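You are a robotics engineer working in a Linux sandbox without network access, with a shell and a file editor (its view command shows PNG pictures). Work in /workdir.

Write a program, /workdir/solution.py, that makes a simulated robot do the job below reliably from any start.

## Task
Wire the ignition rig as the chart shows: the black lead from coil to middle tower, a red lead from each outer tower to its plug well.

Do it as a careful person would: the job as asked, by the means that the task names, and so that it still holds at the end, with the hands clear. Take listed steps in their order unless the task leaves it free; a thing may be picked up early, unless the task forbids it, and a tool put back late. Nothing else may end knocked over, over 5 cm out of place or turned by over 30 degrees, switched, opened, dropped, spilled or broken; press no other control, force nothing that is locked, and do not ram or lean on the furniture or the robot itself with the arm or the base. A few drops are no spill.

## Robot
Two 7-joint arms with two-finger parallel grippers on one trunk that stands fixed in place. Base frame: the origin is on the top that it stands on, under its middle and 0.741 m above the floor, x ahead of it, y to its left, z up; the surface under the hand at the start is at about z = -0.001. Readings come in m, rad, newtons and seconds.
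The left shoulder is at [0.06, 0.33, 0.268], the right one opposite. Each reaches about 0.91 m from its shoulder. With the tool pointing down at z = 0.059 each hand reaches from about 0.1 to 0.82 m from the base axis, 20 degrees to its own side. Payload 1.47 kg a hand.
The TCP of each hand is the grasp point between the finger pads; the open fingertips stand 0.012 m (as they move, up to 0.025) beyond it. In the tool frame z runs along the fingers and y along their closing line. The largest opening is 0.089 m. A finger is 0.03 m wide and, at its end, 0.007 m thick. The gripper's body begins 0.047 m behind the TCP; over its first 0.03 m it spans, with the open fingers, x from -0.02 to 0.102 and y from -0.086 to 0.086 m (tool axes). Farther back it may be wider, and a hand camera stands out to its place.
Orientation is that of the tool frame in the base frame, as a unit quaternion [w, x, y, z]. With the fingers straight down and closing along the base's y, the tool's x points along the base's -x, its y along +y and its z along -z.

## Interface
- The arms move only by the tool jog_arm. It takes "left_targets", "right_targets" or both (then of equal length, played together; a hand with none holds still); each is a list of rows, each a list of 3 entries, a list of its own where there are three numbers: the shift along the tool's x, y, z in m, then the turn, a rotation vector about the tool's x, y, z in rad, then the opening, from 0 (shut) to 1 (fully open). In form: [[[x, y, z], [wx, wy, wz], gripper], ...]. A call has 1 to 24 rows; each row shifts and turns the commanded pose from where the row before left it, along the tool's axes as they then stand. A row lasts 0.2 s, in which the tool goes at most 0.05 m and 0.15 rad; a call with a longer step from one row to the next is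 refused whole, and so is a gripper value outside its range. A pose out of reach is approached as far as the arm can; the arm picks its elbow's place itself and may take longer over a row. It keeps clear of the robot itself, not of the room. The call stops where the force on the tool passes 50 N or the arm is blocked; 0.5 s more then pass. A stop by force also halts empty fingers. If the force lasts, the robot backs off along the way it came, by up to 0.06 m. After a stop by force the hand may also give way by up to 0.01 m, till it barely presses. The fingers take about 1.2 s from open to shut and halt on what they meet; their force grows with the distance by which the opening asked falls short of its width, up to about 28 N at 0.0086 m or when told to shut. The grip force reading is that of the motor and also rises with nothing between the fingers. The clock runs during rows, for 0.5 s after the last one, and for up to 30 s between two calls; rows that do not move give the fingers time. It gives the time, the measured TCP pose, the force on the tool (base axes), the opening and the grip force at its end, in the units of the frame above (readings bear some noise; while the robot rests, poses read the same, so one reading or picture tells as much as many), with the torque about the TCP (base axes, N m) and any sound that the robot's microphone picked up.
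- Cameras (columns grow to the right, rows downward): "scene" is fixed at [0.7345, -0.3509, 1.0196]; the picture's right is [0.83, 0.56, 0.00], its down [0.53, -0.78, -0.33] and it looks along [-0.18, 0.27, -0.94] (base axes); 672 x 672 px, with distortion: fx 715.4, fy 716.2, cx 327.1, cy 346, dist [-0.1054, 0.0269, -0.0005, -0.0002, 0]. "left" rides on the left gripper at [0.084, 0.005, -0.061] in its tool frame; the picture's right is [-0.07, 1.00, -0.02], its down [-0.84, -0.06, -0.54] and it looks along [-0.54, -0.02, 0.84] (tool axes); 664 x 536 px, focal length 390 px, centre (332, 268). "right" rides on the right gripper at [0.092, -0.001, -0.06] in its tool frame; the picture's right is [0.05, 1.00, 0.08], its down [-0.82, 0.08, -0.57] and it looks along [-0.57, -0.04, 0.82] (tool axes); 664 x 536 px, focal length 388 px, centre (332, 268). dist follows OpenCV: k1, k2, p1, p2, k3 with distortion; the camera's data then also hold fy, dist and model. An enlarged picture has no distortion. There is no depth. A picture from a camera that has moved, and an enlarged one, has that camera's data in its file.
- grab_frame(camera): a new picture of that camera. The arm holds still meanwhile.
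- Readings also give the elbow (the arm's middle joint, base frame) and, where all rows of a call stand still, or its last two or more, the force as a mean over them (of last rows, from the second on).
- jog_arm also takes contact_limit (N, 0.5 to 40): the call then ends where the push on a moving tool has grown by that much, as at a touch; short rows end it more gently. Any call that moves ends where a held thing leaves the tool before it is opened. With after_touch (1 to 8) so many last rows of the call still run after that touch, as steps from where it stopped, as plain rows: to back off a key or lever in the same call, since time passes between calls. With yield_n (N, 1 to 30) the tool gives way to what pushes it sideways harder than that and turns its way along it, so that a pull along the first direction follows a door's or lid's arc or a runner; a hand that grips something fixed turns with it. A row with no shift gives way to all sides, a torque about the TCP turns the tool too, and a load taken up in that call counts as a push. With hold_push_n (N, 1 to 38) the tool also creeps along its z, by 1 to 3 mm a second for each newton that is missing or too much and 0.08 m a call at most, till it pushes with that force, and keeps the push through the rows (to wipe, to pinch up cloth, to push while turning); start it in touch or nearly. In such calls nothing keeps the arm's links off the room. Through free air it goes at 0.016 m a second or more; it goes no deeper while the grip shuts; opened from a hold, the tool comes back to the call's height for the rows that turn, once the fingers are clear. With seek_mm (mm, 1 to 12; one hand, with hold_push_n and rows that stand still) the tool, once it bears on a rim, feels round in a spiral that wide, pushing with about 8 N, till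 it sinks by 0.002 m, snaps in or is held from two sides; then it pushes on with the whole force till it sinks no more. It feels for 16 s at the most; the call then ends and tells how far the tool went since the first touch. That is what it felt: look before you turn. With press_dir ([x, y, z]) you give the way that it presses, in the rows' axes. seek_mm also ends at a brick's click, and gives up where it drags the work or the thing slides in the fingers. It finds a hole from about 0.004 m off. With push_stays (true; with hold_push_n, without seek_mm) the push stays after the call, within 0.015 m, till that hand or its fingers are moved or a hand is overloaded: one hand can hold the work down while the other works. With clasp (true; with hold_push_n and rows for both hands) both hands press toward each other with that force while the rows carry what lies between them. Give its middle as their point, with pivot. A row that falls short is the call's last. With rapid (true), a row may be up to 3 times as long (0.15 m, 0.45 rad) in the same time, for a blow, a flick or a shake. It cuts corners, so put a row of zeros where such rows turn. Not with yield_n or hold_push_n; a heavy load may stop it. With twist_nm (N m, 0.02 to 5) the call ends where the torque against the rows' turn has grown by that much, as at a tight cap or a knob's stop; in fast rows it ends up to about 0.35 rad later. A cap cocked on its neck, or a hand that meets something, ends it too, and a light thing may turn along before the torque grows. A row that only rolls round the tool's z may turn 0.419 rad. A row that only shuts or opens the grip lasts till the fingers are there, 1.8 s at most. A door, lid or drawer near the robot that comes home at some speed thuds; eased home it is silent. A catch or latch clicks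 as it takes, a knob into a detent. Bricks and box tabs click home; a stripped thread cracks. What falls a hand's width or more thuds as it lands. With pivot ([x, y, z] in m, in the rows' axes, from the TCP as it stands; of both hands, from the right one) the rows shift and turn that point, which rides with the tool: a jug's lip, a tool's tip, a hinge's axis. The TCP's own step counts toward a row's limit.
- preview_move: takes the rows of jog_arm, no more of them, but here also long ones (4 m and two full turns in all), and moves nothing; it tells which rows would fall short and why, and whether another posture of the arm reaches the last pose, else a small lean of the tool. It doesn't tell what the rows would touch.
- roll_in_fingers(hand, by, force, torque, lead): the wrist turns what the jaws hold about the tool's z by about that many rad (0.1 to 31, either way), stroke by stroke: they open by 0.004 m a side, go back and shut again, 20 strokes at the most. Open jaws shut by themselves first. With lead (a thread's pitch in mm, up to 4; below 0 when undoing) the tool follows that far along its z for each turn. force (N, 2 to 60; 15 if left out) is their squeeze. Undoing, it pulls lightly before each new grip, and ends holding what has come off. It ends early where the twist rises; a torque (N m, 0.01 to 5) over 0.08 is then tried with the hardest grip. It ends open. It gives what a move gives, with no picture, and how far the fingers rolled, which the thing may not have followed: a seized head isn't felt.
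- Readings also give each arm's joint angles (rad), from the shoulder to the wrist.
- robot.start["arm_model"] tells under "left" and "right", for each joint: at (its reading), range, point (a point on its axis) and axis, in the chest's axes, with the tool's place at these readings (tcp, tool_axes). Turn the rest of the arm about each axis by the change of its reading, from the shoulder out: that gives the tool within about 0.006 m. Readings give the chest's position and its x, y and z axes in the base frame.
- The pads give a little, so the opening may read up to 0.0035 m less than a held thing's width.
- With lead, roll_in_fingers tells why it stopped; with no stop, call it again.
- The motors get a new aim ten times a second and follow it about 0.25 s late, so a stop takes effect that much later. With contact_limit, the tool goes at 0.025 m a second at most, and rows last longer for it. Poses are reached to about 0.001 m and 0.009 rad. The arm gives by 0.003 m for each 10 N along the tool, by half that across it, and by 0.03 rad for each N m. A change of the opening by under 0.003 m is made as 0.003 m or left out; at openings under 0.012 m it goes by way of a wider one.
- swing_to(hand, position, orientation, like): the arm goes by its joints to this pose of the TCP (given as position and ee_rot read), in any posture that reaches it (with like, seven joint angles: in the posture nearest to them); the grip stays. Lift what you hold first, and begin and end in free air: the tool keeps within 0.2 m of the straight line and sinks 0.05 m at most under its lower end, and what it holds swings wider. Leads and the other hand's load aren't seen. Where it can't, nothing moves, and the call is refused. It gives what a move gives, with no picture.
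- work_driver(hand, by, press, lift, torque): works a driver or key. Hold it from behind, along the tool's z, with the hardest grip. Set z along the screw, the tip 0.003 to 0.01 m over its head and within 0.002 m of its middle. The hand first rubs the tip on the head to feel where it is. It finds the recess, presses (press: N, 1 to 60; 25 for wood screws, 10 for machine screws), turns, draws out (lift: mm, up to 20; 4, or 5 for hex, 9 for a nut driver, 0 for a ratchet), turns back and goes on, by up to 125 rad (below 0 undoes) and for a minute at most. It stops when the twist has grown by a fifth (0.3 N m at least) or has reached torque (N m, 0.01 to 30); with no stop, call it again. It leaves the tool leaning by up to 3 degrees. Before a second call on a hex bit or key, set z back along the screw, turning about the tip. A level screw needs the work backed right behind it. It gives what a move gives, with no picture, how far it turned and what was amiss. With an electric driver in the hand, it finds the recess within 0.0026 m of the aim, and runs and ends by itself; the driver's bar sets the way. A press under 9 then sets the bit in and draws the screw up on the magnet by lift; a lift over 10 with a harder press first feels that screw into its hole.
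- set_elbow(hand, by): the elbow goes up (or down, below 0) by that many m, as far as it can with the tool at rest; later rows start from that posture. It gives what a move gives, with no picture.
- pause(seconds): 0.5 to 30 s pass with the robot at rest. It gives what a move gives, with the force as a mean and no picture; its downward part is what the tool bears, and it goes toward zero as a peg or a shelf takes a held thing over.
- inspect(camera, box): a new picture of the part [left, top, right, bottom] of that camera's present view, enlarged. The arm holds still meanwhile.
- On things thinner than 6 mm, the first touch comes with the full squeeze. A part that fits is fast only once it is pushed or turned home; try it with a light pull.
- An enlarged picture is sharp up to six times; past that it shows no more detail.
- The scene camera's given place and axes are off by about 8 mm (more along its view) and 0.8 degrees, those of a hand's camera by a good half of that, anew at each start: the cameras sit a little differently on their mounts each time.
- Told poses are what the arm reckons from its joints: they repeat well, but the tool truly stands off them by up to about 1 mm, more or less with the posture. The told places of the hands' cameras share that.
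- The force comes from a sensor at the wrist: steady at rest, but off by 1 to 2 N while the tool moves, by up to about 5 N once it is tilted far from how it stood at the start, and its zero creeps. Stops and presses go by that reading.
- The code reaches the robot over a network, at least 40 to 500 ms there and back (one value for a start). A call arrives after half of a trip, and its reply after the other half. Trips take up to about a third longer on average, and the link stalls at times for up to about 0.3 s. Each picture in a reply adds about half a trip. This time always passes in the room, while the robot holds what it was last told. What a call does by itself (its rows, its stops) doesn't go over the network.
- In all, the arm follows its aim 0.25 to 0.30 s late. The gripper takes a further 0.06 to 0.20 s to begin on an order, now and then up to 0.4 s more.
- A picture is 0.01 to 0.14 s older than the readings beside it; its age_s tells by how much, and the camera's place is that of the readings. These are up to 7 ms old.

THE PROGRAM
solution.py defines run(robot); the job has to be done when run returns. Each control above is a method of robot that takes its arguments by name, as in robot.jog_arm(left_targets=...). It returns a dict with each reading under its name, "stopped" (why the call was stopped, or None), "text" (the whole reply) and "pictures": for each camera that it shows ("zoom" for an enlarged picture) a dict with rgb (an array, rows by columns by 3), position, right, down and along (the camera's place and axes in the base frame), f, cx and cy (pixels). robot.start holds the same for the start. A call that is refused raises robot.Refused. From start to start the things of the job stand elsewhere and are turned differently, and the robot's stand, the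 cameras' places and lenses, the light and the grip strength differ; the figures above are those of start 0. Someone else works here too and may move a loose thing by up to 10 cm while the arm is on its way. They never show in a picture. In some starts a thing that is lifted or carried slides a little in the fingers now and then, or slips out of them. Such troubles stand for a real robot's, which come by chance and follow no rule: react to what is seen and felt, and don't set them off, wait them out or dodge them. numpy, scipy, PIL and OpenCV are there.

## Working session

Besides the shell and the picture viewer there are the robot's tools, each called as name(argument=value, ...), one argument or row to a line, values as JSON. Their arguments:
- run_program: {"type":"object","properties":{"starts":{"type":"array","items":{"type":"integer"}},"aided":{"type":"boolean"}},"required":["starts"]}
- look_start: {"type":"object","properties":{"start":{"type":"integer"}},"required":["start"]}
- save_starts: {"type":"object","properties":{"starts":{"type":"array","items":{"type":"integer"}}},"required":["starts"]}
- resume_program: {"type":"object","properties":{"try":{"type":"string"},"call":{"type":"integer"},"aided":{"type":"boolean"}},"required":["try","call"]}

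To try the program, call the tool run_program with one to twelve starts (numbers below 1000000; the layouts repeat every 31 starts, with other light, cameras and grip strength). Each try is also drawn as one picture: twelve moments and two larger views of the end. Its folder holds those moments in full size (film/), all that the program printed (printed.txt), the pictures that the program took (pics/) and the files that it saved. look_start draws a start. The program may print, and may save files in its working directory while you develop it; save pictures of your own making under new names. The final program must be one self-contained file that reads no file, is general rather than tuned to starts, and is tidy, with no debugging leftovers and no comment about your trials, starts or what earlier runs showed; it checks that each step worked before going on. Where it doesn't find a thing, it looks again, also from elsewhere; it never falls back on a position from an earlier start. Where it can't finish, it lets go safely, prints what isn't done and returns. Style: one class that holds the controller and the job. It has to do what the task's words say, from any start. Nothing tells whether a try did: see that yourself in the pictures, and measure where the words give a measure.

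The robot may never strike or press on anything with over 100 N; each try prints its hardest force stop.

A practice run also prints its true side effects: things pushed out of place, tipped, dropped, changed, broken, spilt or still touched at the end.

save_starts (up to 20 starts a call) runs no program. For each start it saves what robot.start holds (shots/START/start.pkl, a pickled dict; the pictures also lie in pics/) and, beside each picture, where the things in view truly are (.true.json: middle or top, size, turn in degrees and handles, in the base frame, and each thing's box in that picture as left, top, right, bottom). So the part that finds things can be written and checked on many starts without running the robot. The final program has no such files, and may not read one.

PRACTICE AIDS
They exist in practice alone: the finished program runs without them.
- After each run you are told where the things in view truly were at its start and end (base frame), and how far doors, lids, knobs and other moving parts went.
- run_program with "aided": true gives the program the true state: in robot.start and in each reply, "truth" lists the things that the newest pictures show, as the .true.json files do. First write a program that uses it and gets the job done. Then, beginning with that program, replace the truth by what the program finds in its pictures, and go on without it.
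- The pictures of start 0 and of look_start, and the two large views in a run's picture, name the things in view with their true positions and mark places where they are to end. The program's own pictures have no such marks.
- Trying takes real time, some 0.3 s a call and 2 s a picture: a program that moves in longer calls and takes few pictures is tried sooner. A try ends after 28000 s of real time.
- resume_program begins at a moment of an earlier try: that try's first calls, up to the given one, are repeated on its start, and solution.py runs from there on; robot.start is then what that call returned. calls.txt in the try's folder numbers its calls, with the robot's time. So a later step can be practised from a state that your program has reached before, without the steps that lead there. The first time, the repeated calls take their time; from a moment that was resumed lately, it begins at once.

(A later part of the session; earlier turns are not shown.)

run_program(
  starts=[338,339,340,341,342,343,344,345,346,347,348,349],
)

```text
start 338: the program ran to its end; ended at 916 s after 420 calls; force stops 0; side effects: none; picture: runs/053_start338/film.png
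truly, at the start (base frame, m): coil lead middle [0.548, -0.143, 0.006]; black lead boot middle [0.388, -0.154, 0.01], turned 96.0 degrees; black lead boot middle [0.707, -0.132, 0.01], turned -89.0 degrees; red plug lead middle [0.461, -0.122, 0.006]; red lead boot middle [0.222, -0.138, 0.01], turned -92.0 degrees; red lead boot middle [0.7, -0.105, 0.01], turned -97.0 degrees; red plug lead middle [0.629, -0.083, 0.006]; red lead boot middle [0.389, -0.099, 0.01], turned -105.0 degrees; red lead boot middle [0.868, -0.067, 0.01], turned 111.0 degrees; red plug lead middle [0.457, -0.068, 0.006]; red lead boot middle [0.218, -0.084, 0.01], turned -92.0 degrees; red lead boot middle [0.697, -0.051, 0.01], turned -97.0 degrees; red plug lead middle [0.625, -0.029, 0.006]; red lead boot middle [0.386, -0.046, 0.01], turned -105.0 degrees; red lead boot middle [0.865, -0.013, 0.01], turned 111.0 degrees; ignition rig middle [0.554, -0.238, 0.057], turned 4.0 degrees
truly, at the end (base frame, m): coil lead middle [0.692, -0.226, 0.211]; black lead boot middle [0.749, -0.225, 0.119], turned -170.0 degrees; black lead boot middle [0.639, -0.233, 0.125], turned -101.0 degrees; red plug lead middle [0.536, -0.255, 0.213]; red lead boot middle [0.665, -0.255, 0.115], turned 67.0 degrees; red lead boot middle [0.425, -0.247, 0.077], turned 57.0 degrees; red plug lead middle [0.489, -0.251, 0.211]; red lead boot middle [0.365, -0.251, 0.077], turned -71.0 degrees; red lead boot middle [0.617, -0.258, 0.115], turned 134.0 degrees; red plug lead middle [0.581, -0.221, 0.222]; red lead boot middle [0.545, -0.239, 0.077], turned -118.0 degrees; red lead boot middle [0.662, -0.207, 0.115], turned 88.0 degrees; red plug lead middle [0.598, -0.21, 0.179]; red lead boot middle [0.613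, -0.211, 0.115], turned -28.0 degrees; red lead boot middle [0.485, -0.243, 0.077], turned 37.0 degrees; ignition chart middle [0.494, 0.324, 0.126], turned 4.0 degrees
Wired: coil to middle, D to 2, 1 to A, B to 3, C to 4

start 339: the program ran to its end; ended at 1022 s after 541 calls; force stops 0; side effects: none; picture: runs/053_start339/film.png
truly, at the start (base frame, m): coil lead middle [0.52, 0.158, 0.01]; black lead boot middle [0.68, 0.152, 0.014], turned -90.0 degrees; black lead boot middle [0.36, 0.162, 0.014], turned 85.0 degrees; red plug lead middle [0.604, 0.127, 0.01]; red lead boot middle [0.844, 0.12, 0.014], turned 82.0 degrees; red lead boot middle [0.364, 0.135, 0.014], turned 77.0 degrees; red plug lead middle [0.433, 0.106, 0.01]; red lead boot middle [0.673, 0.098, 0.014], turned 69.0 degrees; red lead boot middle [0.193, 0.114, 0.014], turned -75.0 degrees; red plug lead middle [0.602, 0.074, 0.01]; red lead boot middle [0.842, 0.066, 0.014], turned 82.0 degrees; red lead boot middle [0.362, 0.081, 0.014], turned 77.0 degrees; red plug lead middle [0.431, 0.052, 0.01]; red lead boot middle [0.671, 0.044, 0.014], turned 69.0 degrees; red lead boot middle [0.191, 0.06, 0.014], turned -75.0 degrees; ignition rig middle [0.523, 0.253, 0.061], turned 178.0 degrees
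truly, at the end (base frame, m): coil lead middle [0.387, 0.255, 0.214]; black lead boot middle [0.439, 0.256, 0.129], turned -108.0 degrees; black lead boot middle [0.328, 0.259, 0.123], turned 151.0 degrees; red plug lead middle [0.49, 0.243, 0.228]; red lead boot middle [0.534, 0.253, 0.081], turned 125.0 degrees; red lead boot middle [0.413, 0.233, 0.119], turned -138.0 degrees; red plug lead middle [0.523, 0.296, 0.204]; red lead boot middle [0.462, 0.231, 0.119], turned 130.0 degrees; red lead boot middle [0.593, 0.251, 0.081], turned 59.0 degrees; red plug lead middle [0.538, 0.264, 0.218]; red lead boot middle [0.416, 0.281, 0.119], turned -107.0 degrees; red lead boot middle [0.653, 0.249, 0.081], turned -51.0 degrees; red plug lead middle [0.58, 0.26, 0.212]; red lead boot middle [0.713, 0.247, 0.081], turned 74.0 degrees; red lead boot middle [0.463, 0.279, 0.119], turned -3.0 degrees; ignition chart middle [0.488, -0.311, 0.13], turned 178.0 degrees
Wired: coil to middle, D to 2, 1 to A, B to 3, C to 4

start 340: the program ran to its end; ended at 691 s after 396 calls; force stops 0; side effects: none; picture: runs/053_start340/film.png
truly, at the start (base frame, m): coil lead middle [0.549, -0.172, 0.005]; black lead boot middle [0.389, -0.172, 0.009], turned 93.0 degrees; black lead boot middle [0.709, -0.17, 0.009], turned -93.0 degrees; red plug lead middle [0.464, -0.145, 0.005]; red lead boot middle [0.223, -0.146, 0.009], turned -96.0 degrees; red lead boot middle [0.704, -0.143, 0.009], turned -101.0 degrees; red plug lead middle [0.633, -0.117, 0.005]; red lead boot middle [0.393, -0.118, 0.009], turned -109.0 degrees; red lead boot middle [0.873, -0.115, 0.009], turned 107.0 degrees; red plug lead middle [0.463, -0.091, 0.005]; red lead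 boot middle [0.223, -0.092, 0.009], turned -96.0 degrees; red lead boot middle [0.703, -0.089, 0.009], turned -101.0 degrees; red plug lead middle [0.633, -0.063, 0.005]; red lead boot middle [0.393, -0.064, 0.009], turned -109.0 degrees; red lead boot middle [0.873, -0.061, 0.009], turned 107.0 degrees; ignition rig middle [0.549, -0.267, 0.057], turned 0.0 degrees
truly, at the end (base frame, m): coil lead middle [0.689, -0.264, 0.211]; black lead boot middle [0.745, -0.265, 0.119], turned -134.0 degrees; black lead boot middle [0.634, -0.267, 0.125], turned -105.0 degrees; red plug lead middle [0.53, -0.283, 0.213]; red lead boot middle [0.658, -0.291, 0.115], turned 64.0 degrees; red lead boot middle [0.42, -0.268, 0.077], turned 60.0 degrees; red plug lead middle [0.545, -0.263, 0.215]; red lead boot middle [0.61, -0.243, 0.115], turned -45.0 degrees; red lead boot middle [0.48, -0.267, 0.077], turned 37.0 degrees; red plug lead middle [0.477, -0.28, 0.211]; red lead boot middle [0.36, -0.268, 0.077], turned -68.0 degrees; red lead boot middle [0.61, -0.291, 0.115], turned 102.0 degrees; red plug lead middle [0.591, -0.252, 0.223]; red lead boot middle [0.659, -0.242, 0.115], turned -67.0 degrees; red lead boot middle [0.539, -0.267, 0.077], turned 116.0 degrees; ignition chart middle [0.542, 0.294, 0.125], turned 1.0 degrees
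Wired: coil to middle, D to 2, 1 to A, B to 3, C to 4

start 341: the program ran to its end; ended at 758 s after 427 calls; force stops 0; side effects: none; picture: runs/053_start341/film.png
truly, at the start (base frame, m): coil lead middle [0.555, -0.12, 0.011]; black lead boot middle [0.396, -0.136, 0.015], turned 98.0 degrees; black lead boot middle [0.714, -0.102, 0.015], turned -87.0 degrees; red plug lead middle [0.468, -0.101, 0.011]; red lead boot middle [0.229, -0.127, 0.015], turned -90.0 degrees; red lead boot middle [0.706, -0.076, 0.015], turned -95.0 degrees; red plug lead middle [0.634, -0.056, 0.011]; red lead boot middle [0.395, -0.082, 0.015], turned -103.0 degrees; red lead boot middle [0.872, -0.031, 0.015], turned 113.0 degrees; red plug lead middle [0.462, -0.048, 0.011]; red lead boot middle [0.223, -0.073, 0.015], turned -90.0 degrees; red lead boot middle [0.7, -0.022, 0.015], turned -95.0 degrees; red plug lead middle [0.628, -0.003, 0.011]; red lead boot middle [0.389, -0.028, 0.015], turned -103.0 degrees; red lead boot middle [0.866, 0.023, 0.015], turned 113.0 degrees; ignition rig middle [0.565, -0.215, 0.063], turned 6.0 degrees
truly, at the end (base frame, m): coil lead middle [0.704, -0.198, 0.217]; black lead boot middle [0.76, -0.193, 0.125], turned -135.0 degrees; black lead boot middle [0.65, -0.206, 0.131], turned -98.0 degrees; red plug lead middle [0.577, -0.221, 0.215]; red lead boot middle [0.555, -0.215, 0.083], turned -88.0 degrees; red lead boot middle [0.671, -0.179, 0.121], turned 94.0 degrees; red plug lead middle [0.549, -0.231, 0.219]; red lead boot middle [0.676, -0.227, 0.121], turned 79.0 degrees; red lead boot middle [0.436, -0.228, 0.083], turned 149.0 degrees; red plug lead middle [0.581, -0.188, 0.218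]; red lead boot middle [0.623, -0.185, 0.121], turned -19.0 degrees; red lead boot middle [0.496, -0.222, 0.083], turned 60.0 degrees; red plug lead middle [0.505, -0.231, 0.217]; red lead boot middle [0.377, -0.235, 0.083], turned -57.0 degrees; red lead boot middle [0.628, -0.232, 0.121], turned 100.0 degrees; ignition chart middle [0.469, 0.346, 0.131], turned 6.0 degrees
Wired: coil to middle, D to 2, 1 to A, B to 3, C to 4

start 342: the program ran to its end; ended at 757 s after 397 calls; force stops 0; side effects: none; picture: runs/053_start342/film.png
truly, at the start (base frame, m): coil lead middle [0.531, -0.166, 0.005]; black lead boot middle [0.371, -0.178, 0.009], turned 97.0 degrees; black lead boot middle [0.69, -0.153, 0.009], turned -89.0 degrees; red plug lead middle [0.444, -0.145, 0.005]; red lead boot middle [0.205, -0.165, 0.009], turned -92.0 degrees; red lead boot middle [0.683, -0.126, 0.009], turned -97.0 degrees; red plug lead middle [0.611, -0.105, 0.005]; red lead boot middle [0.372, -0.124, 0.009], turned -105.0 degrees; red lead boot middle [0.851, -0.085, 0.009], turned 112.0 degrees; red plug lead middle [0.44, -0.092, 0.005]; red lead boot middle [0.2, -0.111, 0.009], turned -92.0 degrees; red lead boot middle [0.679, -0.072, 0.009], turned -97.0 degrees; red plug lead middle [0.607, -0.051, 0.005]; red lead boot middle [0.368, -0.07, 0.009], turned -105.0 degrees; red lead boot middle [0.846, -0.032, 0.009], turned 112.0 degrees; ignition rig middle [0.539, -0.261, 0.057], turned 5.0 degrees
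truly, at the end (base frame, m): coil lead middle [0.677, -0.248, 0.211]; black lead boot middle [0.734, -0.245, 0.119], turned -148.0 degrees; black lead boot middle [0.624, -0.255, 0.125], turned -108.0 degrees; red plug lead middle [0.575, -0.228, 0.191]; red lead boot middle [0.598, -0.232, 0.115], turned -23.0 degrees; red lead boot middle [0.47, -0.267, 0.077], turned 63.0 degrees; red plug lead middle [0.522, -0.278, 0.213]; red lead boot middle [0.65, -0.276, 0.115], turned 94.0 degrees; red lead boot middle [0.41, -0.271, 0.077], turned 53.0 degrees; red plug lead middle [0.468, -0.276, 0.21]; red lead boot middle [0.35, -0.276, 0.077], turned -66.0 degrees; red lead boot middle [0.602, -0.28, 0.115], turned 123.0 degrees; red plug lead middle [0.576, -0.235, 0.223]; red lead boot middle [0.529, -0.262, 0.077], turned -119.0 degrees; red lead boot middle [0.646, -0.228, 0.115], turned 86.0 degrees; ignition chart middle [0.536, 0.299, 0.125], turned 1.0 degrees
Wired: coil to middle, D to 2, 1 to A, B to 3, C to 4

start 343: the program ran to its end; ended at 749 s after 410 calls; force stops 0; side effects: none; picture: runs/053_start343/film.png
truly, at the start (base frame, m): coil lead middle [0.524, 0.115, 0.012]; black lead boot middle [0.683, 0.102, 0.016], turned -92.0 degrees; black lead boot middle [0.364, 0.128, 0.016], turned 82.0 degrees; red plug lead middle [0.606, 0.081, 0.012]; red lead boot middle [0.846, 0.061, 0.016], turned 79.0 degrees; red lead boot middle [0.367, 0.101, 0.016], turned 74.0 degrees; red plug lead middle [0.435, 0.068, 0.012]; red lead boot middle [0.674, 0.048, 0.016], turned 66.0 degrees; red lead boot middle [0.196, 0.088, 0.016], turned -78.0 degrees; red plug lead middle [0.602, 0.027, 0.012]; red lead boot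 middle [0.841, 0.007, 0.016], turned 79.0 degrees; red lead boot middle [0.363, 0.047, 0.016], turned 74.0 degrees; red plug lead middle [0.43, 0.014, 0.012]; red lead boot middle [0.67, -0.006, 0.016], turned 66.0 degrees; red lead boot middle [0.191, 0.034, 0.016], turned -78.0 degrees; ignition rig middle [0.532, 0.21, 0.064], turned 175.0 degrees
truly, at the end (base frame, m): coil lead middle [0.396, 0.22, 0.217]; black lead boot middle [0.448, 0.218, 0.132], turned -106.0 degrees; black lead boot middle [0.337, 0.226, 0.126], turned -174.0 degrees; red plug lead middle [0.5, 0.199, 0.229]; red lead boot middle [0.542, 0.209, 0.084], turned 103.0 degrees; red lead boot middle [0.421, 0.195, 0.122], turned -107.0 degrees; red plug lead middle [0.553, 0.228, 0.219]; red lead boot middle [0.426, 0.244, 0.122], turned -83.0 degrees; red lead boot middle [0.662, 0.199, 0.084], turned -144.0 degrees; red plug lead middle [0.553, 0.202, 0.229]; red lead boot middle [0.602, 0.205, 0.084], turned 114.0 degrees; red lead boot middle [0.469, 0.191, 0.122], turned -115.0 degrees; red plug lead middle [0.602, 0.218, 0.217]; red lead boot middle [0.721, 0.195, 0.084], turned 72.0 degrees; red lead boot middle [0.474, 0.239, 0.122], turned 6.0 degrees; ignition chart middle [0.492, -0.344, 0.132], turned 175.0 degrees
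Wired: coil to middle, D to 2, 1 to A, B to 3, C to 4

start 344: the program ran to its end; ended at 782 s after 393 calls; force stops 0; side effects: none; picture: runs/053_start344/film.png
truly, at the start (base frame, m): coil lead middle [0.534, 0.19, 0.01]; black lead boot middle [0.694, 0.181, 0.014], turned -91.0 degrees; black lead boot middle [0.374, 0.198, 0.014], turned 84.0 degrees; red plug lead middle [0.617, 0.158, 0.01]; red lead boot middle [0.857, 0.146, 0.014], turned 81.0 degrees; red lead boot middle [0.378, 0.171, 0.014], turned 76.0 degrees; red plug lead middle [0.447, 0.14, 0.01]; red lead boot middle [0.686, 0.128, 0.014], turned 68.0 degrees; red plug lead middle [0.615, 0.104, 0.01]; red lead boot middle [0.855, 0.092, 0.014], turned 81.0 degrees; red lead boot middle [0.375, 0.117, 0.014], turned 76.0 degrees; red plug lead middle [0.444, 0.086, 0.01]; red lead boot middle [0.683, 0.074, 0.014], turned 68.0 degrees; red lead boot middle [0.204, 0.098, 0.014], turned -76.0 degrees; ignition rig middle [0.539, 0.285, 0.062], turned 177.0 degrees; ignition chart middle [0.544, -0.275, 0.13], turned 179.0 degrees
truly, at the end (base frame, m): coil lead middle [0.405, 0.29, 0.216]; black lead boot middle [0.345, 0.295, 0.124], turned -14.0 degrees; black lead boot middle [0.455, 0.29, 0.13], turned 111.0 degrees; red plug lead middle [0.57, 0.293, 0.223]; red lead boot middle [0.61, 0.282, 0.082], turned 140.0 degrees; red lead boot middle [0.477, 0.265, 0.12], turned -123.0 degrees; red plug lead middle [0.497, 0.279, 0.23]; red lead boot middle [0.549, 0.285, 0.082], turned 107.0 degrees; red lead boot middle [0.429, 0.267, 0.12], turned -127.0 degrees; red plug lead middle [0.563, 0.303, 0.216]; red lead boot middle [0.432, 0.315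, 0.12], turned -109.0 degrees; red lead boot middle [0.669, 0.279, 0.082], turned -147.0 degrees; red plug lead middle [0.601, 0.289, 0.215]; red lead boot middle [0.729, 0.275, 0.082], turned 76.0 degrees; red lead boot middle [0.48, 0.312, 0.12], turned 11.0 degrees; ignition chart middle [0.544, -0.275, 0.13], turned 179.0 degrees
Wired: coil to middle, D to 2, 1 to A, B to 3, C to 4

start 345: the program ran to its end; ended at 720 s after 417 calls; force stops 0; side effects: none; picture: runs/053_start345/film.png
truly, at the start (base frame, m): coil lead middle [0.552, 0.175, 0.006]; black lead boot middle [0.711, 0.161, 0.01], turned -93.0 degrees; black lead boot middle [0.392, 0.189, 0.01], turned 82.0 degrees; red plug lead middle [0.634, 0.141, 0.006]; red lead boot middle [0.873, 0.119, 0.01], turned 79.0 degrees; red lead boot middle [0.395, 0.161, 0.01], turned 74.0 degrees; red plug lead middle [0.462, 0.129, 0.006]; red lead boot middle [0.701, 0.107, 0.01], turned 66.0 degrees; red lead boot middle [0.223, 0.15, 0.01], turned -78.0 degrees; red plug lead middle [0.629, 0.087, 0.006]; red lead boot middle [0.868, 0.065, 0.01], turned 79.0 degrees; red lead boot middle [0.39, 0.108, 0.01], turned 74.0 degrees; red plug lead middle [0.457, 0.075, 0.006]; red lead boot middle [0.697, 0.054, 0.01], turned 66.0 degrees; red lead boot middle [0.218, 0.096, 0.01], turned -78.0 degrees; ignition rig middle [0.56, 0.27, 0.057], turned 175.0 degrees
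truly, at the end (base frame, m): coil lead middle [0.425, 0.282, 0.211]; black lead boot middle [0.476, 0.278, 0.126], turned -74.0 degrees; black lead boot middle [0.366, 0.287, 0.12], turned -156.0 degrees; red plug lead middle [0.528, 0.257, 0.223]; red lead boot middle [0.57, 0.269, 0.077], turned 88.0 degrees; red lead boot middle [0.449, 0.256, 0.115], turned -99.0 degrees; red plug lead middle [0.579, 0.286, 0.214]; red lead boot middle [0.454, 0.304, 0.115], turned -82.0 degrees; red lead boot middle [0.69, 0.259, 0.077], turned -36.0 degrees; red plug lead middle [0.58, 0.259, 0.223]; red lead boot middle [0.63, 0.264, 0.077], turned 125.0 degrees; red lead boot middle [0.497, 0.252, 0.115], turned -132.0 degrees; red plug lead middle [0.631, 0.277, 0.211]; red lead boot middle [0.749, 0.254, 0.077], turned 72.0 degrees; red lead boot middle [0.502, 0.299, 0.115], turned 53.0 degrees; ignition chart middle [0.532, -0.29, 0.126], turned 176.0 degrees
Wired: coil to middle, D to 2, 1 to A, B to 3, C to 4

start 346: the program ran to its end; ended at 888 s after 546 calls; force stops 0; side effects: none; picture: runs/053_start346/film.png
truly, at the start (base frame, m): coil lead middle [0.533, -0.246, 0.009]; black lead boot middle [0.373, -0.234, 0.012], turned 88.0 degrees; black lead boot middle [0.692, -0.257, 0.012], turned -97.0 degrees; red plug lead middle [0.45, -0.213, 0.008]; red lead boot middle [0.21, -0.196, 0.012], turned -100.0 degrees; red lead boot middle [0.689, -0.229, 0.012], turned -105.0 degrees; red plug lead middle [0.621, -0.198, 0.008]; red lead boot middle [0.382, -0.181, 0.012], turned -113.0 degrees; red lead boot middle [0.861, -0.214, 0.012], turned 103.0 degrees; red plug lead middle [0.454, -0.159, 0.008]; red lead boot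 middle [0.214, -0.142, 0.012], turned -100.0 degrees; red lead boot middle [0.693, -0.176, 0.012], turned -105.0 degrees; red plug lead middle [0.625, -0.144, 0.008]; red lead boot middle [0.386, -0.127, 0.012], turned -113.0 degrees; red lead boot middle [0.865, -0.161, 0.012], turned 103.0 degrees; ignition rig middle [0.526, -0.341, 0.06], turned -4.0 degrees
truly, at the end (base frame, m): coil lead middle [0.666, -0.353, 0.214]; black lead boot middle [0.721, -0.355, 0.122], turned -179.0 degrees; black lead boot middle [0.612, -0.348, 0.128], turned -115.0 degrees; red plug lead middle [0.514, -0.359, 0.215]; red lead boot middle [0.634, -0.373, 0.118], turned 57.0 degrees; red lead boot middle [0.397, -0.332, 0.08], turned 55.0 degrees; red plug lead middle [0.597, -0.351, 0.178]; red lead boot middle [0.517, -0.34, 0.08], turned 12.0 degrees; red lead boot middle [0.637, -0.325, 0.118], turned 68.0 degrees; red plug lead middle [0.549, -0.3, 0.209]; red lead boot middle [0.589, -0.322, 0.118], turned -32.0 degrees; red lead boot middle [0.457, -0.336, 0.08], turned 79.0 degrees; red plug lead middle [0.46, -0.347, 0.214]; red lead boot middle [0.337, -0.328, 0.08], turned -78.0 degrees; red lead boot middle [0.586, -0.369, 0.118], turned 130.0 degrees; ignition rig middle [0.527, -0.341, 0.06], turned -4.0 degrees
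Wired: coil to middle, D to 2, 1 to A, B to 3, C to 4

start 347: the program ran to its end; ended at 1015 s after 500 calls; force stops 0; side effects: none; picture: runs/053_start347/film.png
truly, at the start (base frame, m): coil lead middle [0.516, 0.134, 0.01]; black lead boot middle [0.676, 0.123, 0.014], turned -92.0 degrees; black lead boot middle [0.356, 0.145, 0.014], turned 82.0 degrees; red plug lead middle [0.599, 0.101, 0.01]; red lead boot middle [0.838, 0.084, 0.014], turned 81.0 degrees; red lead boot middle [0.359, 0.118, 0.014], turned 77.0 degrees; red plug lead middle [0.427, 0.086, 0.01]; red lead boot middle [0.667, 0.069, 0.014], turned 63.0 degrees; red lead boot middle [0.188, 0.103, 0.014], turned -78.0 degrees; red plug lead middle [0.595, 0.047, 0.01]; red lead boot middle [0.834, 0.03, 0.014], turned 81.0 degrees; red lead boot middle [0.356, 0.064, 0.014], turned 77.0 degrees; red plug lead middle [0.424, 0.032, 0.01]; red lead boot middle [0.663, 0.015, 0.014], turned 62.0 degrees; red lead boot middle [0.184, 0.049, 0.014], turned -78.0 degrees; ignition rig middle [0.523, 0.23, 0.061], turned 176.0 degrees
truly, at the end (base frame, m): coil lead middle [0.387, 0.237, 0.216]; black lead boot middle [0.328, 0.243, 0.124], turned 17.0 degrees; black lead boot middle [0.438, 0.236, 0.129], turned 100.0 degrees; red plug lead middle [0.489, 0.218, 0.226]; red lead boot middle [0.412, 0.213, 0.119], turned 102.0 degrees; red lead boot middle [0.533, 0.229, 0.081], turned -71.0 degrees; red plug lead middle [0.594, 0.24, 0.215]; red lead boot middle [0.712, 0.216, 0.081], turned 73.0 degrees; red lead boot middle [0.464, 0.258, 0.119], turned 55.0 degrees; red plug lead middle [0.544, 0.222, 0.227]; red lead boot middle [0.593, 0.225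, 0.081], turned 128.0 degrees; red lead boot middle [0.46, 0.21, 0.119], turned -123.0 degrees; red plug lead middle [0.544, 0.248, 0.217]; red lead boot middle [0.416, 0.261, 0.119], turned -118.0 degrees; red lead boot middle [0.653, 0.22, 0.081], turned -142.0 degrees; ignition chart middle [0.556, -0.332, 0.13], turned 176.0 degrees
Wired: coil to middle, D to 2, 1 to A, B to 3, C to 4

start 348: the program ran to its end; ended at 731 s after 394 calls; force stops 0; side effects: none; picture: runs/053_start348/film.png
truly, at the start (base frame, m): coil lead middle [0.542, -0.195, 0.004]; black lead boot middle [0.382, -0.189, 0.008], turned 90.0 degrees; black lead boot middle [0.702, -0.201, 0.008], turned -96.0 degrees; red plug lead middle [0.459, -0.165, 0.004]; red lead boot middle [0.219, -0.155, 0.008], turned -99.0 degrees; red lead boot middle [0.698, -0.174, 0.008], turned -104.0 degrees; red plug lead middle [0.629, -0.144, 0.004]; red lead boot middle [0.39, -0.135, 0.008], turned -112.0 degrees; red lead boot middle [0.869, -0.154, 0.008], turned 105.0 degrees; red plug lead middle [0.461, -0.111, 0.004]; red lead boot middle [0.221, -0.101, 0.008], turned -99.0 degrees; red lead boot middle [0.7, -0.12, 0.008], turned -104.0 degrees; red plug lead middle [0.631, -0.09, 0.004]; red lead boot middle [0.392, -0.081, 0.008], turned -112.0 degrees; red lead boot middle [0.871, -0.1, 0.008], turned 105.0 degrees; ignition rig middle [0.539, -0.291, 0.056], turned -2.0 degrees
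truly, at the end (base frame, m): coil lead middle [0.677, -0.294, 0.21]; black lead boot middle [0.734, -0.298, 0.118], turned -164.0 degrees; black lead boot middle [0.624, -0.295, 0.124], turned -106.0 degrees; red plug lead middle [0.576, -0.278, 0.22]; red lead boot middle [0.649, -0.271, 0.114], turned -72.0 degrees; red lead boot middle [0.529, -0.291, 0.076], turned -163.0 degrees; red plug lead middle [0.517, -0.311, 0.211]; red lead boot middle [0.647, -0.319, 0.114], turned 55.0 degrees; red lead boot middle [0.409, -0.286, 0.076], turned 33.0 degrees; red plug lead middle [0.572, -0.244, 0.193]; red lead boot middle [0.601, -0.269, 0.114], turned -36.0 degrees; red lead boot middle [0.469, -0.288, 0.076], turned 102.0 degrees; red plug lead middle [0.471, -0.304, 0.21]; red lead boot middle [0.349, -0.283, 0.076], turned -77.0 degrees; red lead boot middle [0.599, -0.317, 0.114], turned 145.0 degrees; ignition chart middle [0.558, 0.269, 0.124], turned -4.0 degrees
Wired: coil to middle, D to 2, 1 to A, B to 3, C to 4

start 349: the program ran to its end; ended at 890 s after 490 calls; force stops 0; side effects: none; picture: runs/053_start349/film.png
truly, at the start (base frame, m): coil lead middle [0.504, -0.116, 0.007]; black lead boot middle [0.345, -0.133, 0.011], turned 98.0 degrees; black lead boot middle [0.663, -0.099, 0.011], turned -88.0 degrees; red plug lead middle [0.417, -0.098, 0.007]; red lead boot middle [0.178, -0.123, 0.011], turned -89.0 degrees; red lead boot middle [0.655, -0.073, 0.011], turned -93.0 degrees; red plug lead middle [0.583, -0.053, 0.007]; red lead boot middle [0.344, -0.078, 0.011], turned -107.0 degrees; red lead boot middle [0.822, -0.028, 0.011], turned 112.0 degrees; red plug lead middle [0.411, -0.044,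 0.007]; red lead boot middle [0.172, -0.069, 0.011], turned -89.0 degrees; red lead boot middle [0.65, -0.019, 0.011], turned -93.0 degrees; red plug lead middle [0.577, 0.0, 0.007]; red lead boot middle [0.339, -0.025, 0.011], turned -107.0 degrees; red lead boot middle [0.816, 0.025, 0.011], turned 112.0 degrees; ignition rig middle [0.514, -0.211, 0.059], turned 6.0 degrees
truly, at the end (base frame, m): coil lead middle [0.651, -0.194, 0.213]; black lead boot middle [0.709, -0.19, 0.121], turned -175.0 degrees; black lead boot middle [0.599, -0.203, 0.127], turned -107.0 degrees; red plug lead middle [0.584, -0.163, 0.208]; red lead boot middle [0.505, -0.212, 0.079], turned 112.0 degrees; red plug lead middle [0.502, -0.196, 0.218]; red lead boot middle [0.572, -0.181, 0.117], turned -49.0 degrees; red lead boot middle [0.445, -0.218, 0.079], turned 42.0 degrees; red plug lead middle [0.445, -0.229, 0.212]; red lead boot middle [0.326, -0.231, 0.079], turned -65.0 degrees; red lead boot middle [0.577, -0.229, 0.117], turned 157.0 degrees; red plug lead middle [0.498, -0.228, 0.215]; red lead boot middle [0.625, -0.224, 0.117], turned 73.0 degrees; red lead boot middle [0.385, -0.225, 0.079], turned 125.0 degrees; ignition chart middle [0.494, 0.346, 0.127], turned 7.0 degrees; ignition rig middle [0.515, -0.211, 0.059], turned 6.0 degrees
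Wired: coil to middle, D to 2, 1 to A, B to 3, C to 4
```

```bash
cd /workdir; ls runs/053_start349 runs/053_start349/film; cd dev; cat eps.py | head -40; python eps.py 053
```

```text
runs/053_start349:
calls.txt
film
film.png
pics
printed.txt
solution.py

runs/053_start349/film:
00_0s.png
01_43s.png
02_74s.png
03_112s.png
04_145s.png
05_216s.png
06_271s.png
07_377s.png
08_476s.png
09_669s.png
10_784s.png
11_890s.png
"""episodes of clean runs: g = survey pictures, P = preview, i = inspects"""
import sys,glob,itertools,os
for d in sorted(glob.glob(f'/workdir/runs/{sys.argv[1]}*')):
    C=[l.split() for l in open(d+'/calls.txt')]
    pics=sorted(int(os.path.basename(f).split('_')[0]) for f in glob.glob(d+'/pics/*.png') if not os.path.basename(f).startswith('000'))
    seq=[{'grab_frame':'g','inspect':'i','preview_move':'P'}[c[3]] for c in C if c[3] in('grab_frame','inspect','preview_move')]
    out=[];k=0
    for key,g in itertools.groupby(seq):
        n=len(list(g))
        if key=='P': out.append('P'*n)
        else:
            out.append((' ' if key=='g' else '')+key+str(n)+(str(pics[k:k+n]).replace(' ','') if len(sys.argv)>2 else '')); k+=n
    print(d[-8:],''.join(out))
start338  g11Pi2 g4Pi2 g4Pi2 g4Pi2 g4Pi2 g4Pi2 g4Pi2 g4Pi2 g4Pi2 g4Pi1 g4Pi2 g4
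start339  g11Pi2 g4Pi2 g4Pi3 g4Pi4 g4Pi2 g4Pi2 g4Pi2 g4Pi2 g4Pi1 g4Pi3 g4Pi2 g4Pi3 g4Pi2 g4
start340  g11Pi2 g4Pi2 g4Pi2 g4Pi2 g4Pi2 g4Pi2 g4Pi2 g4Pi2 g4Pi2 g4Pi2 g4
start341  g11Pi2 g4Pi2 g4Pi2 g4Pi2 g4Pi2 g4Pi1 g4Pi2 g4Pi2 g4Pi2 g4Pi2 g4Pi2 g4
start342  g11Pi2 g4Pi2 g4Pi2 g4Pi2 g4Pi2 g4Pi2 g4Pi2 g4Pi2 g4Pi2 g4Pi2 g4
start343  g11Pi2 g4Pi2 g4Pi2 g8Pi2 g4Pi2 g4Pi2 g4Pi2 g4Pi2 g4Pi2 g4Pi2 g4
start344  g11Pi2 g4Pi2 g4Pi2 g4Pi2 g4Pi2 g4Pi2 g4Pi2 g4Pi2 g4Pi2 g4Pi2 g4
start345  g11Pi3 g4Pi2 g4Pi2 g8Pi2 g4Pi2 g4Pi2 g4Pi3 g4Pi2 g4Pi2 g4Pi2 g4
start346  g11Pi2 g4Pi20 g4Pi2 g4Pi2 g4Pi3 g4Pi2 g4Pi1 g4Pi2 g4Pi2 g4Pi2 g4Pi2 g4Pi2 g4
start347  g11Pi8 g4Pi2 g4Pi2 g4Pi2 g4Pi2 g4Pi1 g8Pi1 g8Pi2 g4Pi2 g4Pi2 g4Pi2 g4Pi2 g4
start348  g11Pi2 g4Pi2 g4Pi2 g4Pi2 g4Pi2 g4Pi2 g4Pi2 g4Pi2 g4Pi2 g4Pi2 g4
start349  g11Pi3 g4Pi2 g4Pi3 g4Pi14 g4Pi2 g4Pi2 g4Pi2 g4Pi2 g4Pi2 g4Pi1 g4Pi2 g4
```

View /workdir/runs/053_start349/film.png

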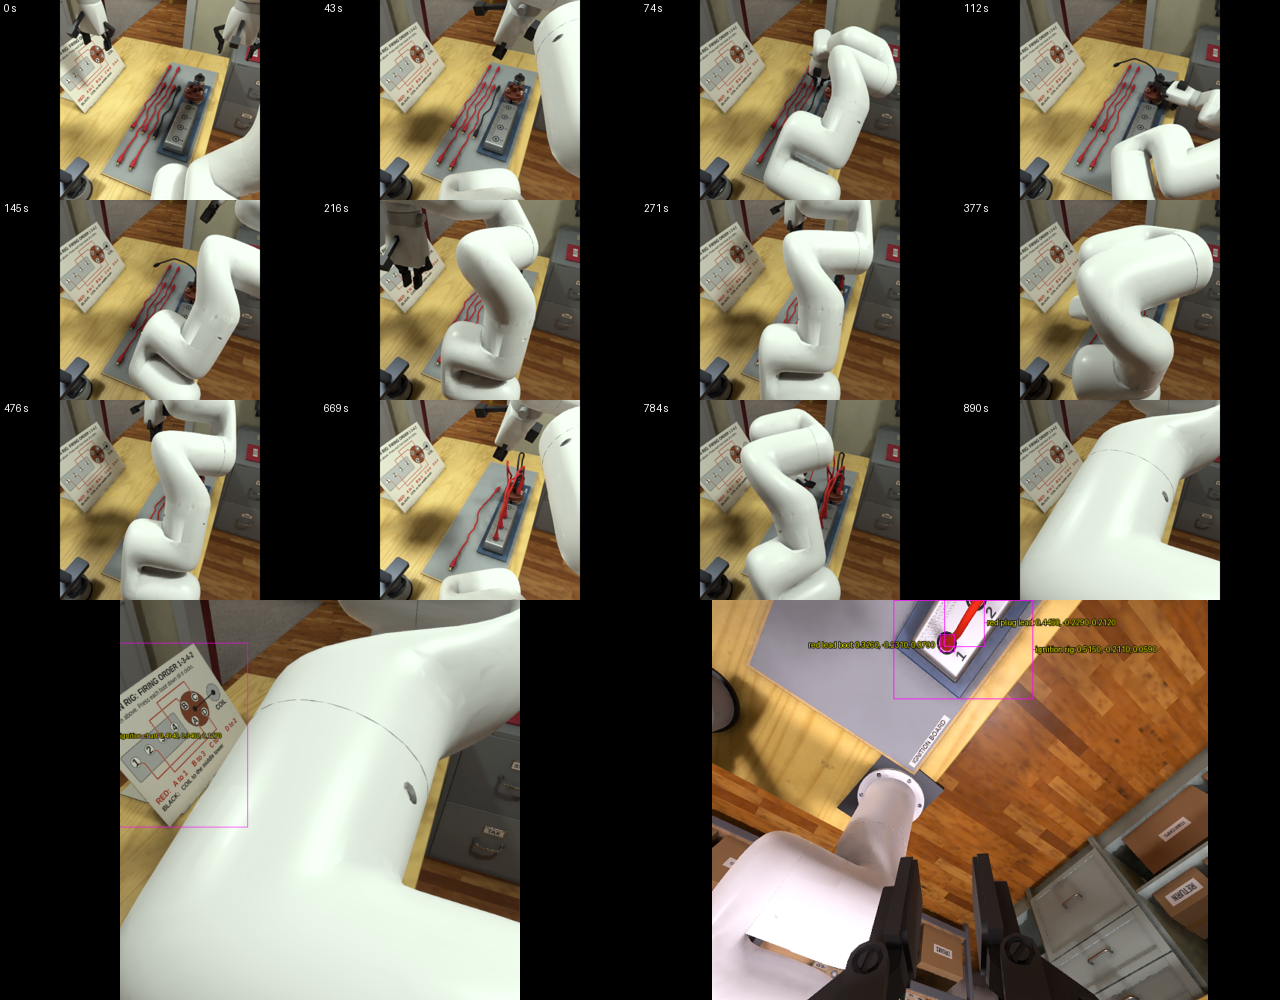

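```bash
cd /workdir/dev; cat last.py pics.py; python eps.py 053_start349 1; python eps.py 053_start346 1; python eps.py 053_start347 1;  python eps.py 053_start339 1; python eps.py 053_start338 1; python eps.py 053_start341 1
```

```text
import common,glob,cv2,sys,os
n,k=int(sys.argv[1]),int(sys.argv[2]); cols=int(sys.argv[3]) if len(sys.argv)>3 else k; sc=float(sys.argv[4]) if len(sys.argv)>4 else 1
fs=[f for d in sorted(glob.glob('/workdir/runs/*'))[-n:] for f in sorted(glob.glob(d+'/pics/*.png'),key=lambda f:int(os.path.basename(f).split('_')[0]))[-k:]]; print([f[14:] for f in fs])
common.grid([cv2.resize(cv2.imread(f)[...,::-1],None,fx=sc,fy=sc,interpolation=cv2.INTER_AREA) for f in fs],cols,'/workdir/view/m.png')
"""pics.py cols scale run n,n,n"""
import sys,glob,cv2,common
n=int(sys.argv[1]); sc=float(sys.argv[2]); ims=[]
for k in sys.argv[4].split(','):
    f=glob.glob(f'/workdir/runs/{sys.argv[3]}/pics/{int(k):03d}_*.png')[0]
    im=cv2.resize(cv2.imread(f)[...,::-1],None,fx=sc,fy=sc,interpolation=cv2.INTER_AREA if sc<1 else cv2.INTER_CUBIC)
    cv2.putText(im,k,(3,14),0,.5,(0,255,0),1); ims.append(im)
common.grid(ims,n,'/workdir/view/m.png')
start349  g11[8,12,16,19,23,27,30,34,38,41,45]Pi3[50,65,71] g4[89,93,96,100]Pi2[106,114] g4[132,135,139,142]Pi3[147,156,162] g4[178,181,185,188]Pi14[193,200,205,210,216,221,226,232,237,242,248,253,258,264] g4[280,283,286,289]Pi2[294,301] g4[316,319,323,326]Pi2[330,337] g4[354,357,360,363]Pi2[368,376] g4[392,395,398,401]Pi2[406,412] g4[426,429,432,435]Pi2[440,448] g4[462,466,469,472]Pi1[476] g4[493,496,499,502]Pi2[508,514] g4[528,531,535,538]
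start346  g11[8,12,16,19,23,27,30,34,37,41,45]Pi2[50,65] g4[83,87,90,94]Pi20[99,106,112,118,123,129,134,140,145,151,156,162,168,173,179,184,190,195,200,206] g4[218,221,225,228]Pi2[233,239] g4[257,260,263,266]Pi2[271,280] g4[298,301,304,308]Pi3[312,319,324] g4[339,342,345,348]Pi2[353,360] g4[375,378,381,384]Pi1[389] g4[405,408,411,414]Pi2[419,425] g4[442,445,448,451]Pi2[455,463] g4[478,481,485,488]Pi2[492,498] g4[513,516,519,522]Pi2[527,534] g4[552,555,558,561]Pi2[565,572] g4[587,590,593,596]
start347  g11[9,13,16,20,24,27,31,35,38,42,46]Pi8[51,64,70,76,82,88,94,100] g4[119,122,126,129]Pi2[134,141] g4[157,160,163,167]Pi2[172,181] g4[195,199,202,205]Pi2[210,216] g4[234,237,240,243]Pi2[249,261] g4[278,281,284,288]Pi1[293] g8[305,308,311,314,317,321,325,329]Pi1[335] g8[347,350,353,356,359,362,366,370]Pi2[376,383] g4[398,401,404,407]Pi2[412,419] g4[435,438,441,444]Pi2[448,455] g4[470,473,476,479]Pi2[485,493] g4[508,511,514,517]Pi2[521,528] g4[542,545,548,551]
start339  g11[9,13,17,20,24,28,31,35,38,42,46]Pi2[51,65] g4[82,86,89,93]Pi2[98,105] g4[122,125,128,132]Pi3[137,146,152] g4[170,173,176,180]Pi4[185,191,198,205] g4[223,226,229,233]Pi2[239,246] g4[264,267,270,273]Pi2[278,284] g4[299,302,305,309]Pi2[314,323] g4[338,341,344,347]Pi2[352,377] g4[385,388,391,394]Pi1[399] g4[428,431,434,437]Pi3[442,461,466] g4[473,476,479,482]Pi2[487,494] g4[508,511,515,518]Pi3[522,529,534] g4[549,552,555,558]Pi2[562,569] g4[583,586,589,592]
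start338  g11[9,13,17,21,25,29,33,36,40,44,48]Pi2[53,68] g4[87,91,94,98]Pi2[104,112] g4[130,134,137,141]Pi2[146,155] g4[172,176,179,182]Pi2[187,194] g4[208,211,214,218]Pi2[222,234] g4[250,253,256,259]Pi2[264,270] g4[287,291,294,297]Pi2[301,309] g4[327,330,333,337]Pi2[341,348] g4[362,366,369,372]Pi2[379,387] g4[404,407,410,413]Pi1[417] g4[425,428,431,434]Pi2[438,445] g4[461,465,468,471]
start341  g11[8,12,16,20,23,27,30,34,38,41,45]Pi2[50,63] g4[85,88,92,96]Pi2[101,108] g4[128,131,135,138]Pi2[143,156] g4[173,176,179,182]Pi2[187,194] g4[209,212,215,218]Pi2[223,231] g4[246,249,252,255]Pi1[260] g4[277,280,283,287]Pi2[293,299] g4[315,318,321,324]Pi2[329,336] g4[353,356,359,362]Pi2[367,373] g4[388,391,394,397]Pi2[403,410] g4[428,431,434,437]Pi2[441,448] g4[463,466,469,472]
```

```bash
cd /workdir/dev; python pics.py 2 1 053_start349 528,531,535,538; cp ../view/m.png ../view/m1.png; python pics.py 4 0.5 053_start346 99,106,112,118,151,206,233,239; cp ../view/m.png ../view/m2.png; python pics.py 4 0.5 053_start349 193,200,205,210,232,253,258,264; cp ../view/m.png ../view/m3.png;  python pics.py 4 0.5 053_start347 51,64,70,76,82,88,94,100; cp ../view/m.png ../view/m4.png
```

```text
(no output)
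```

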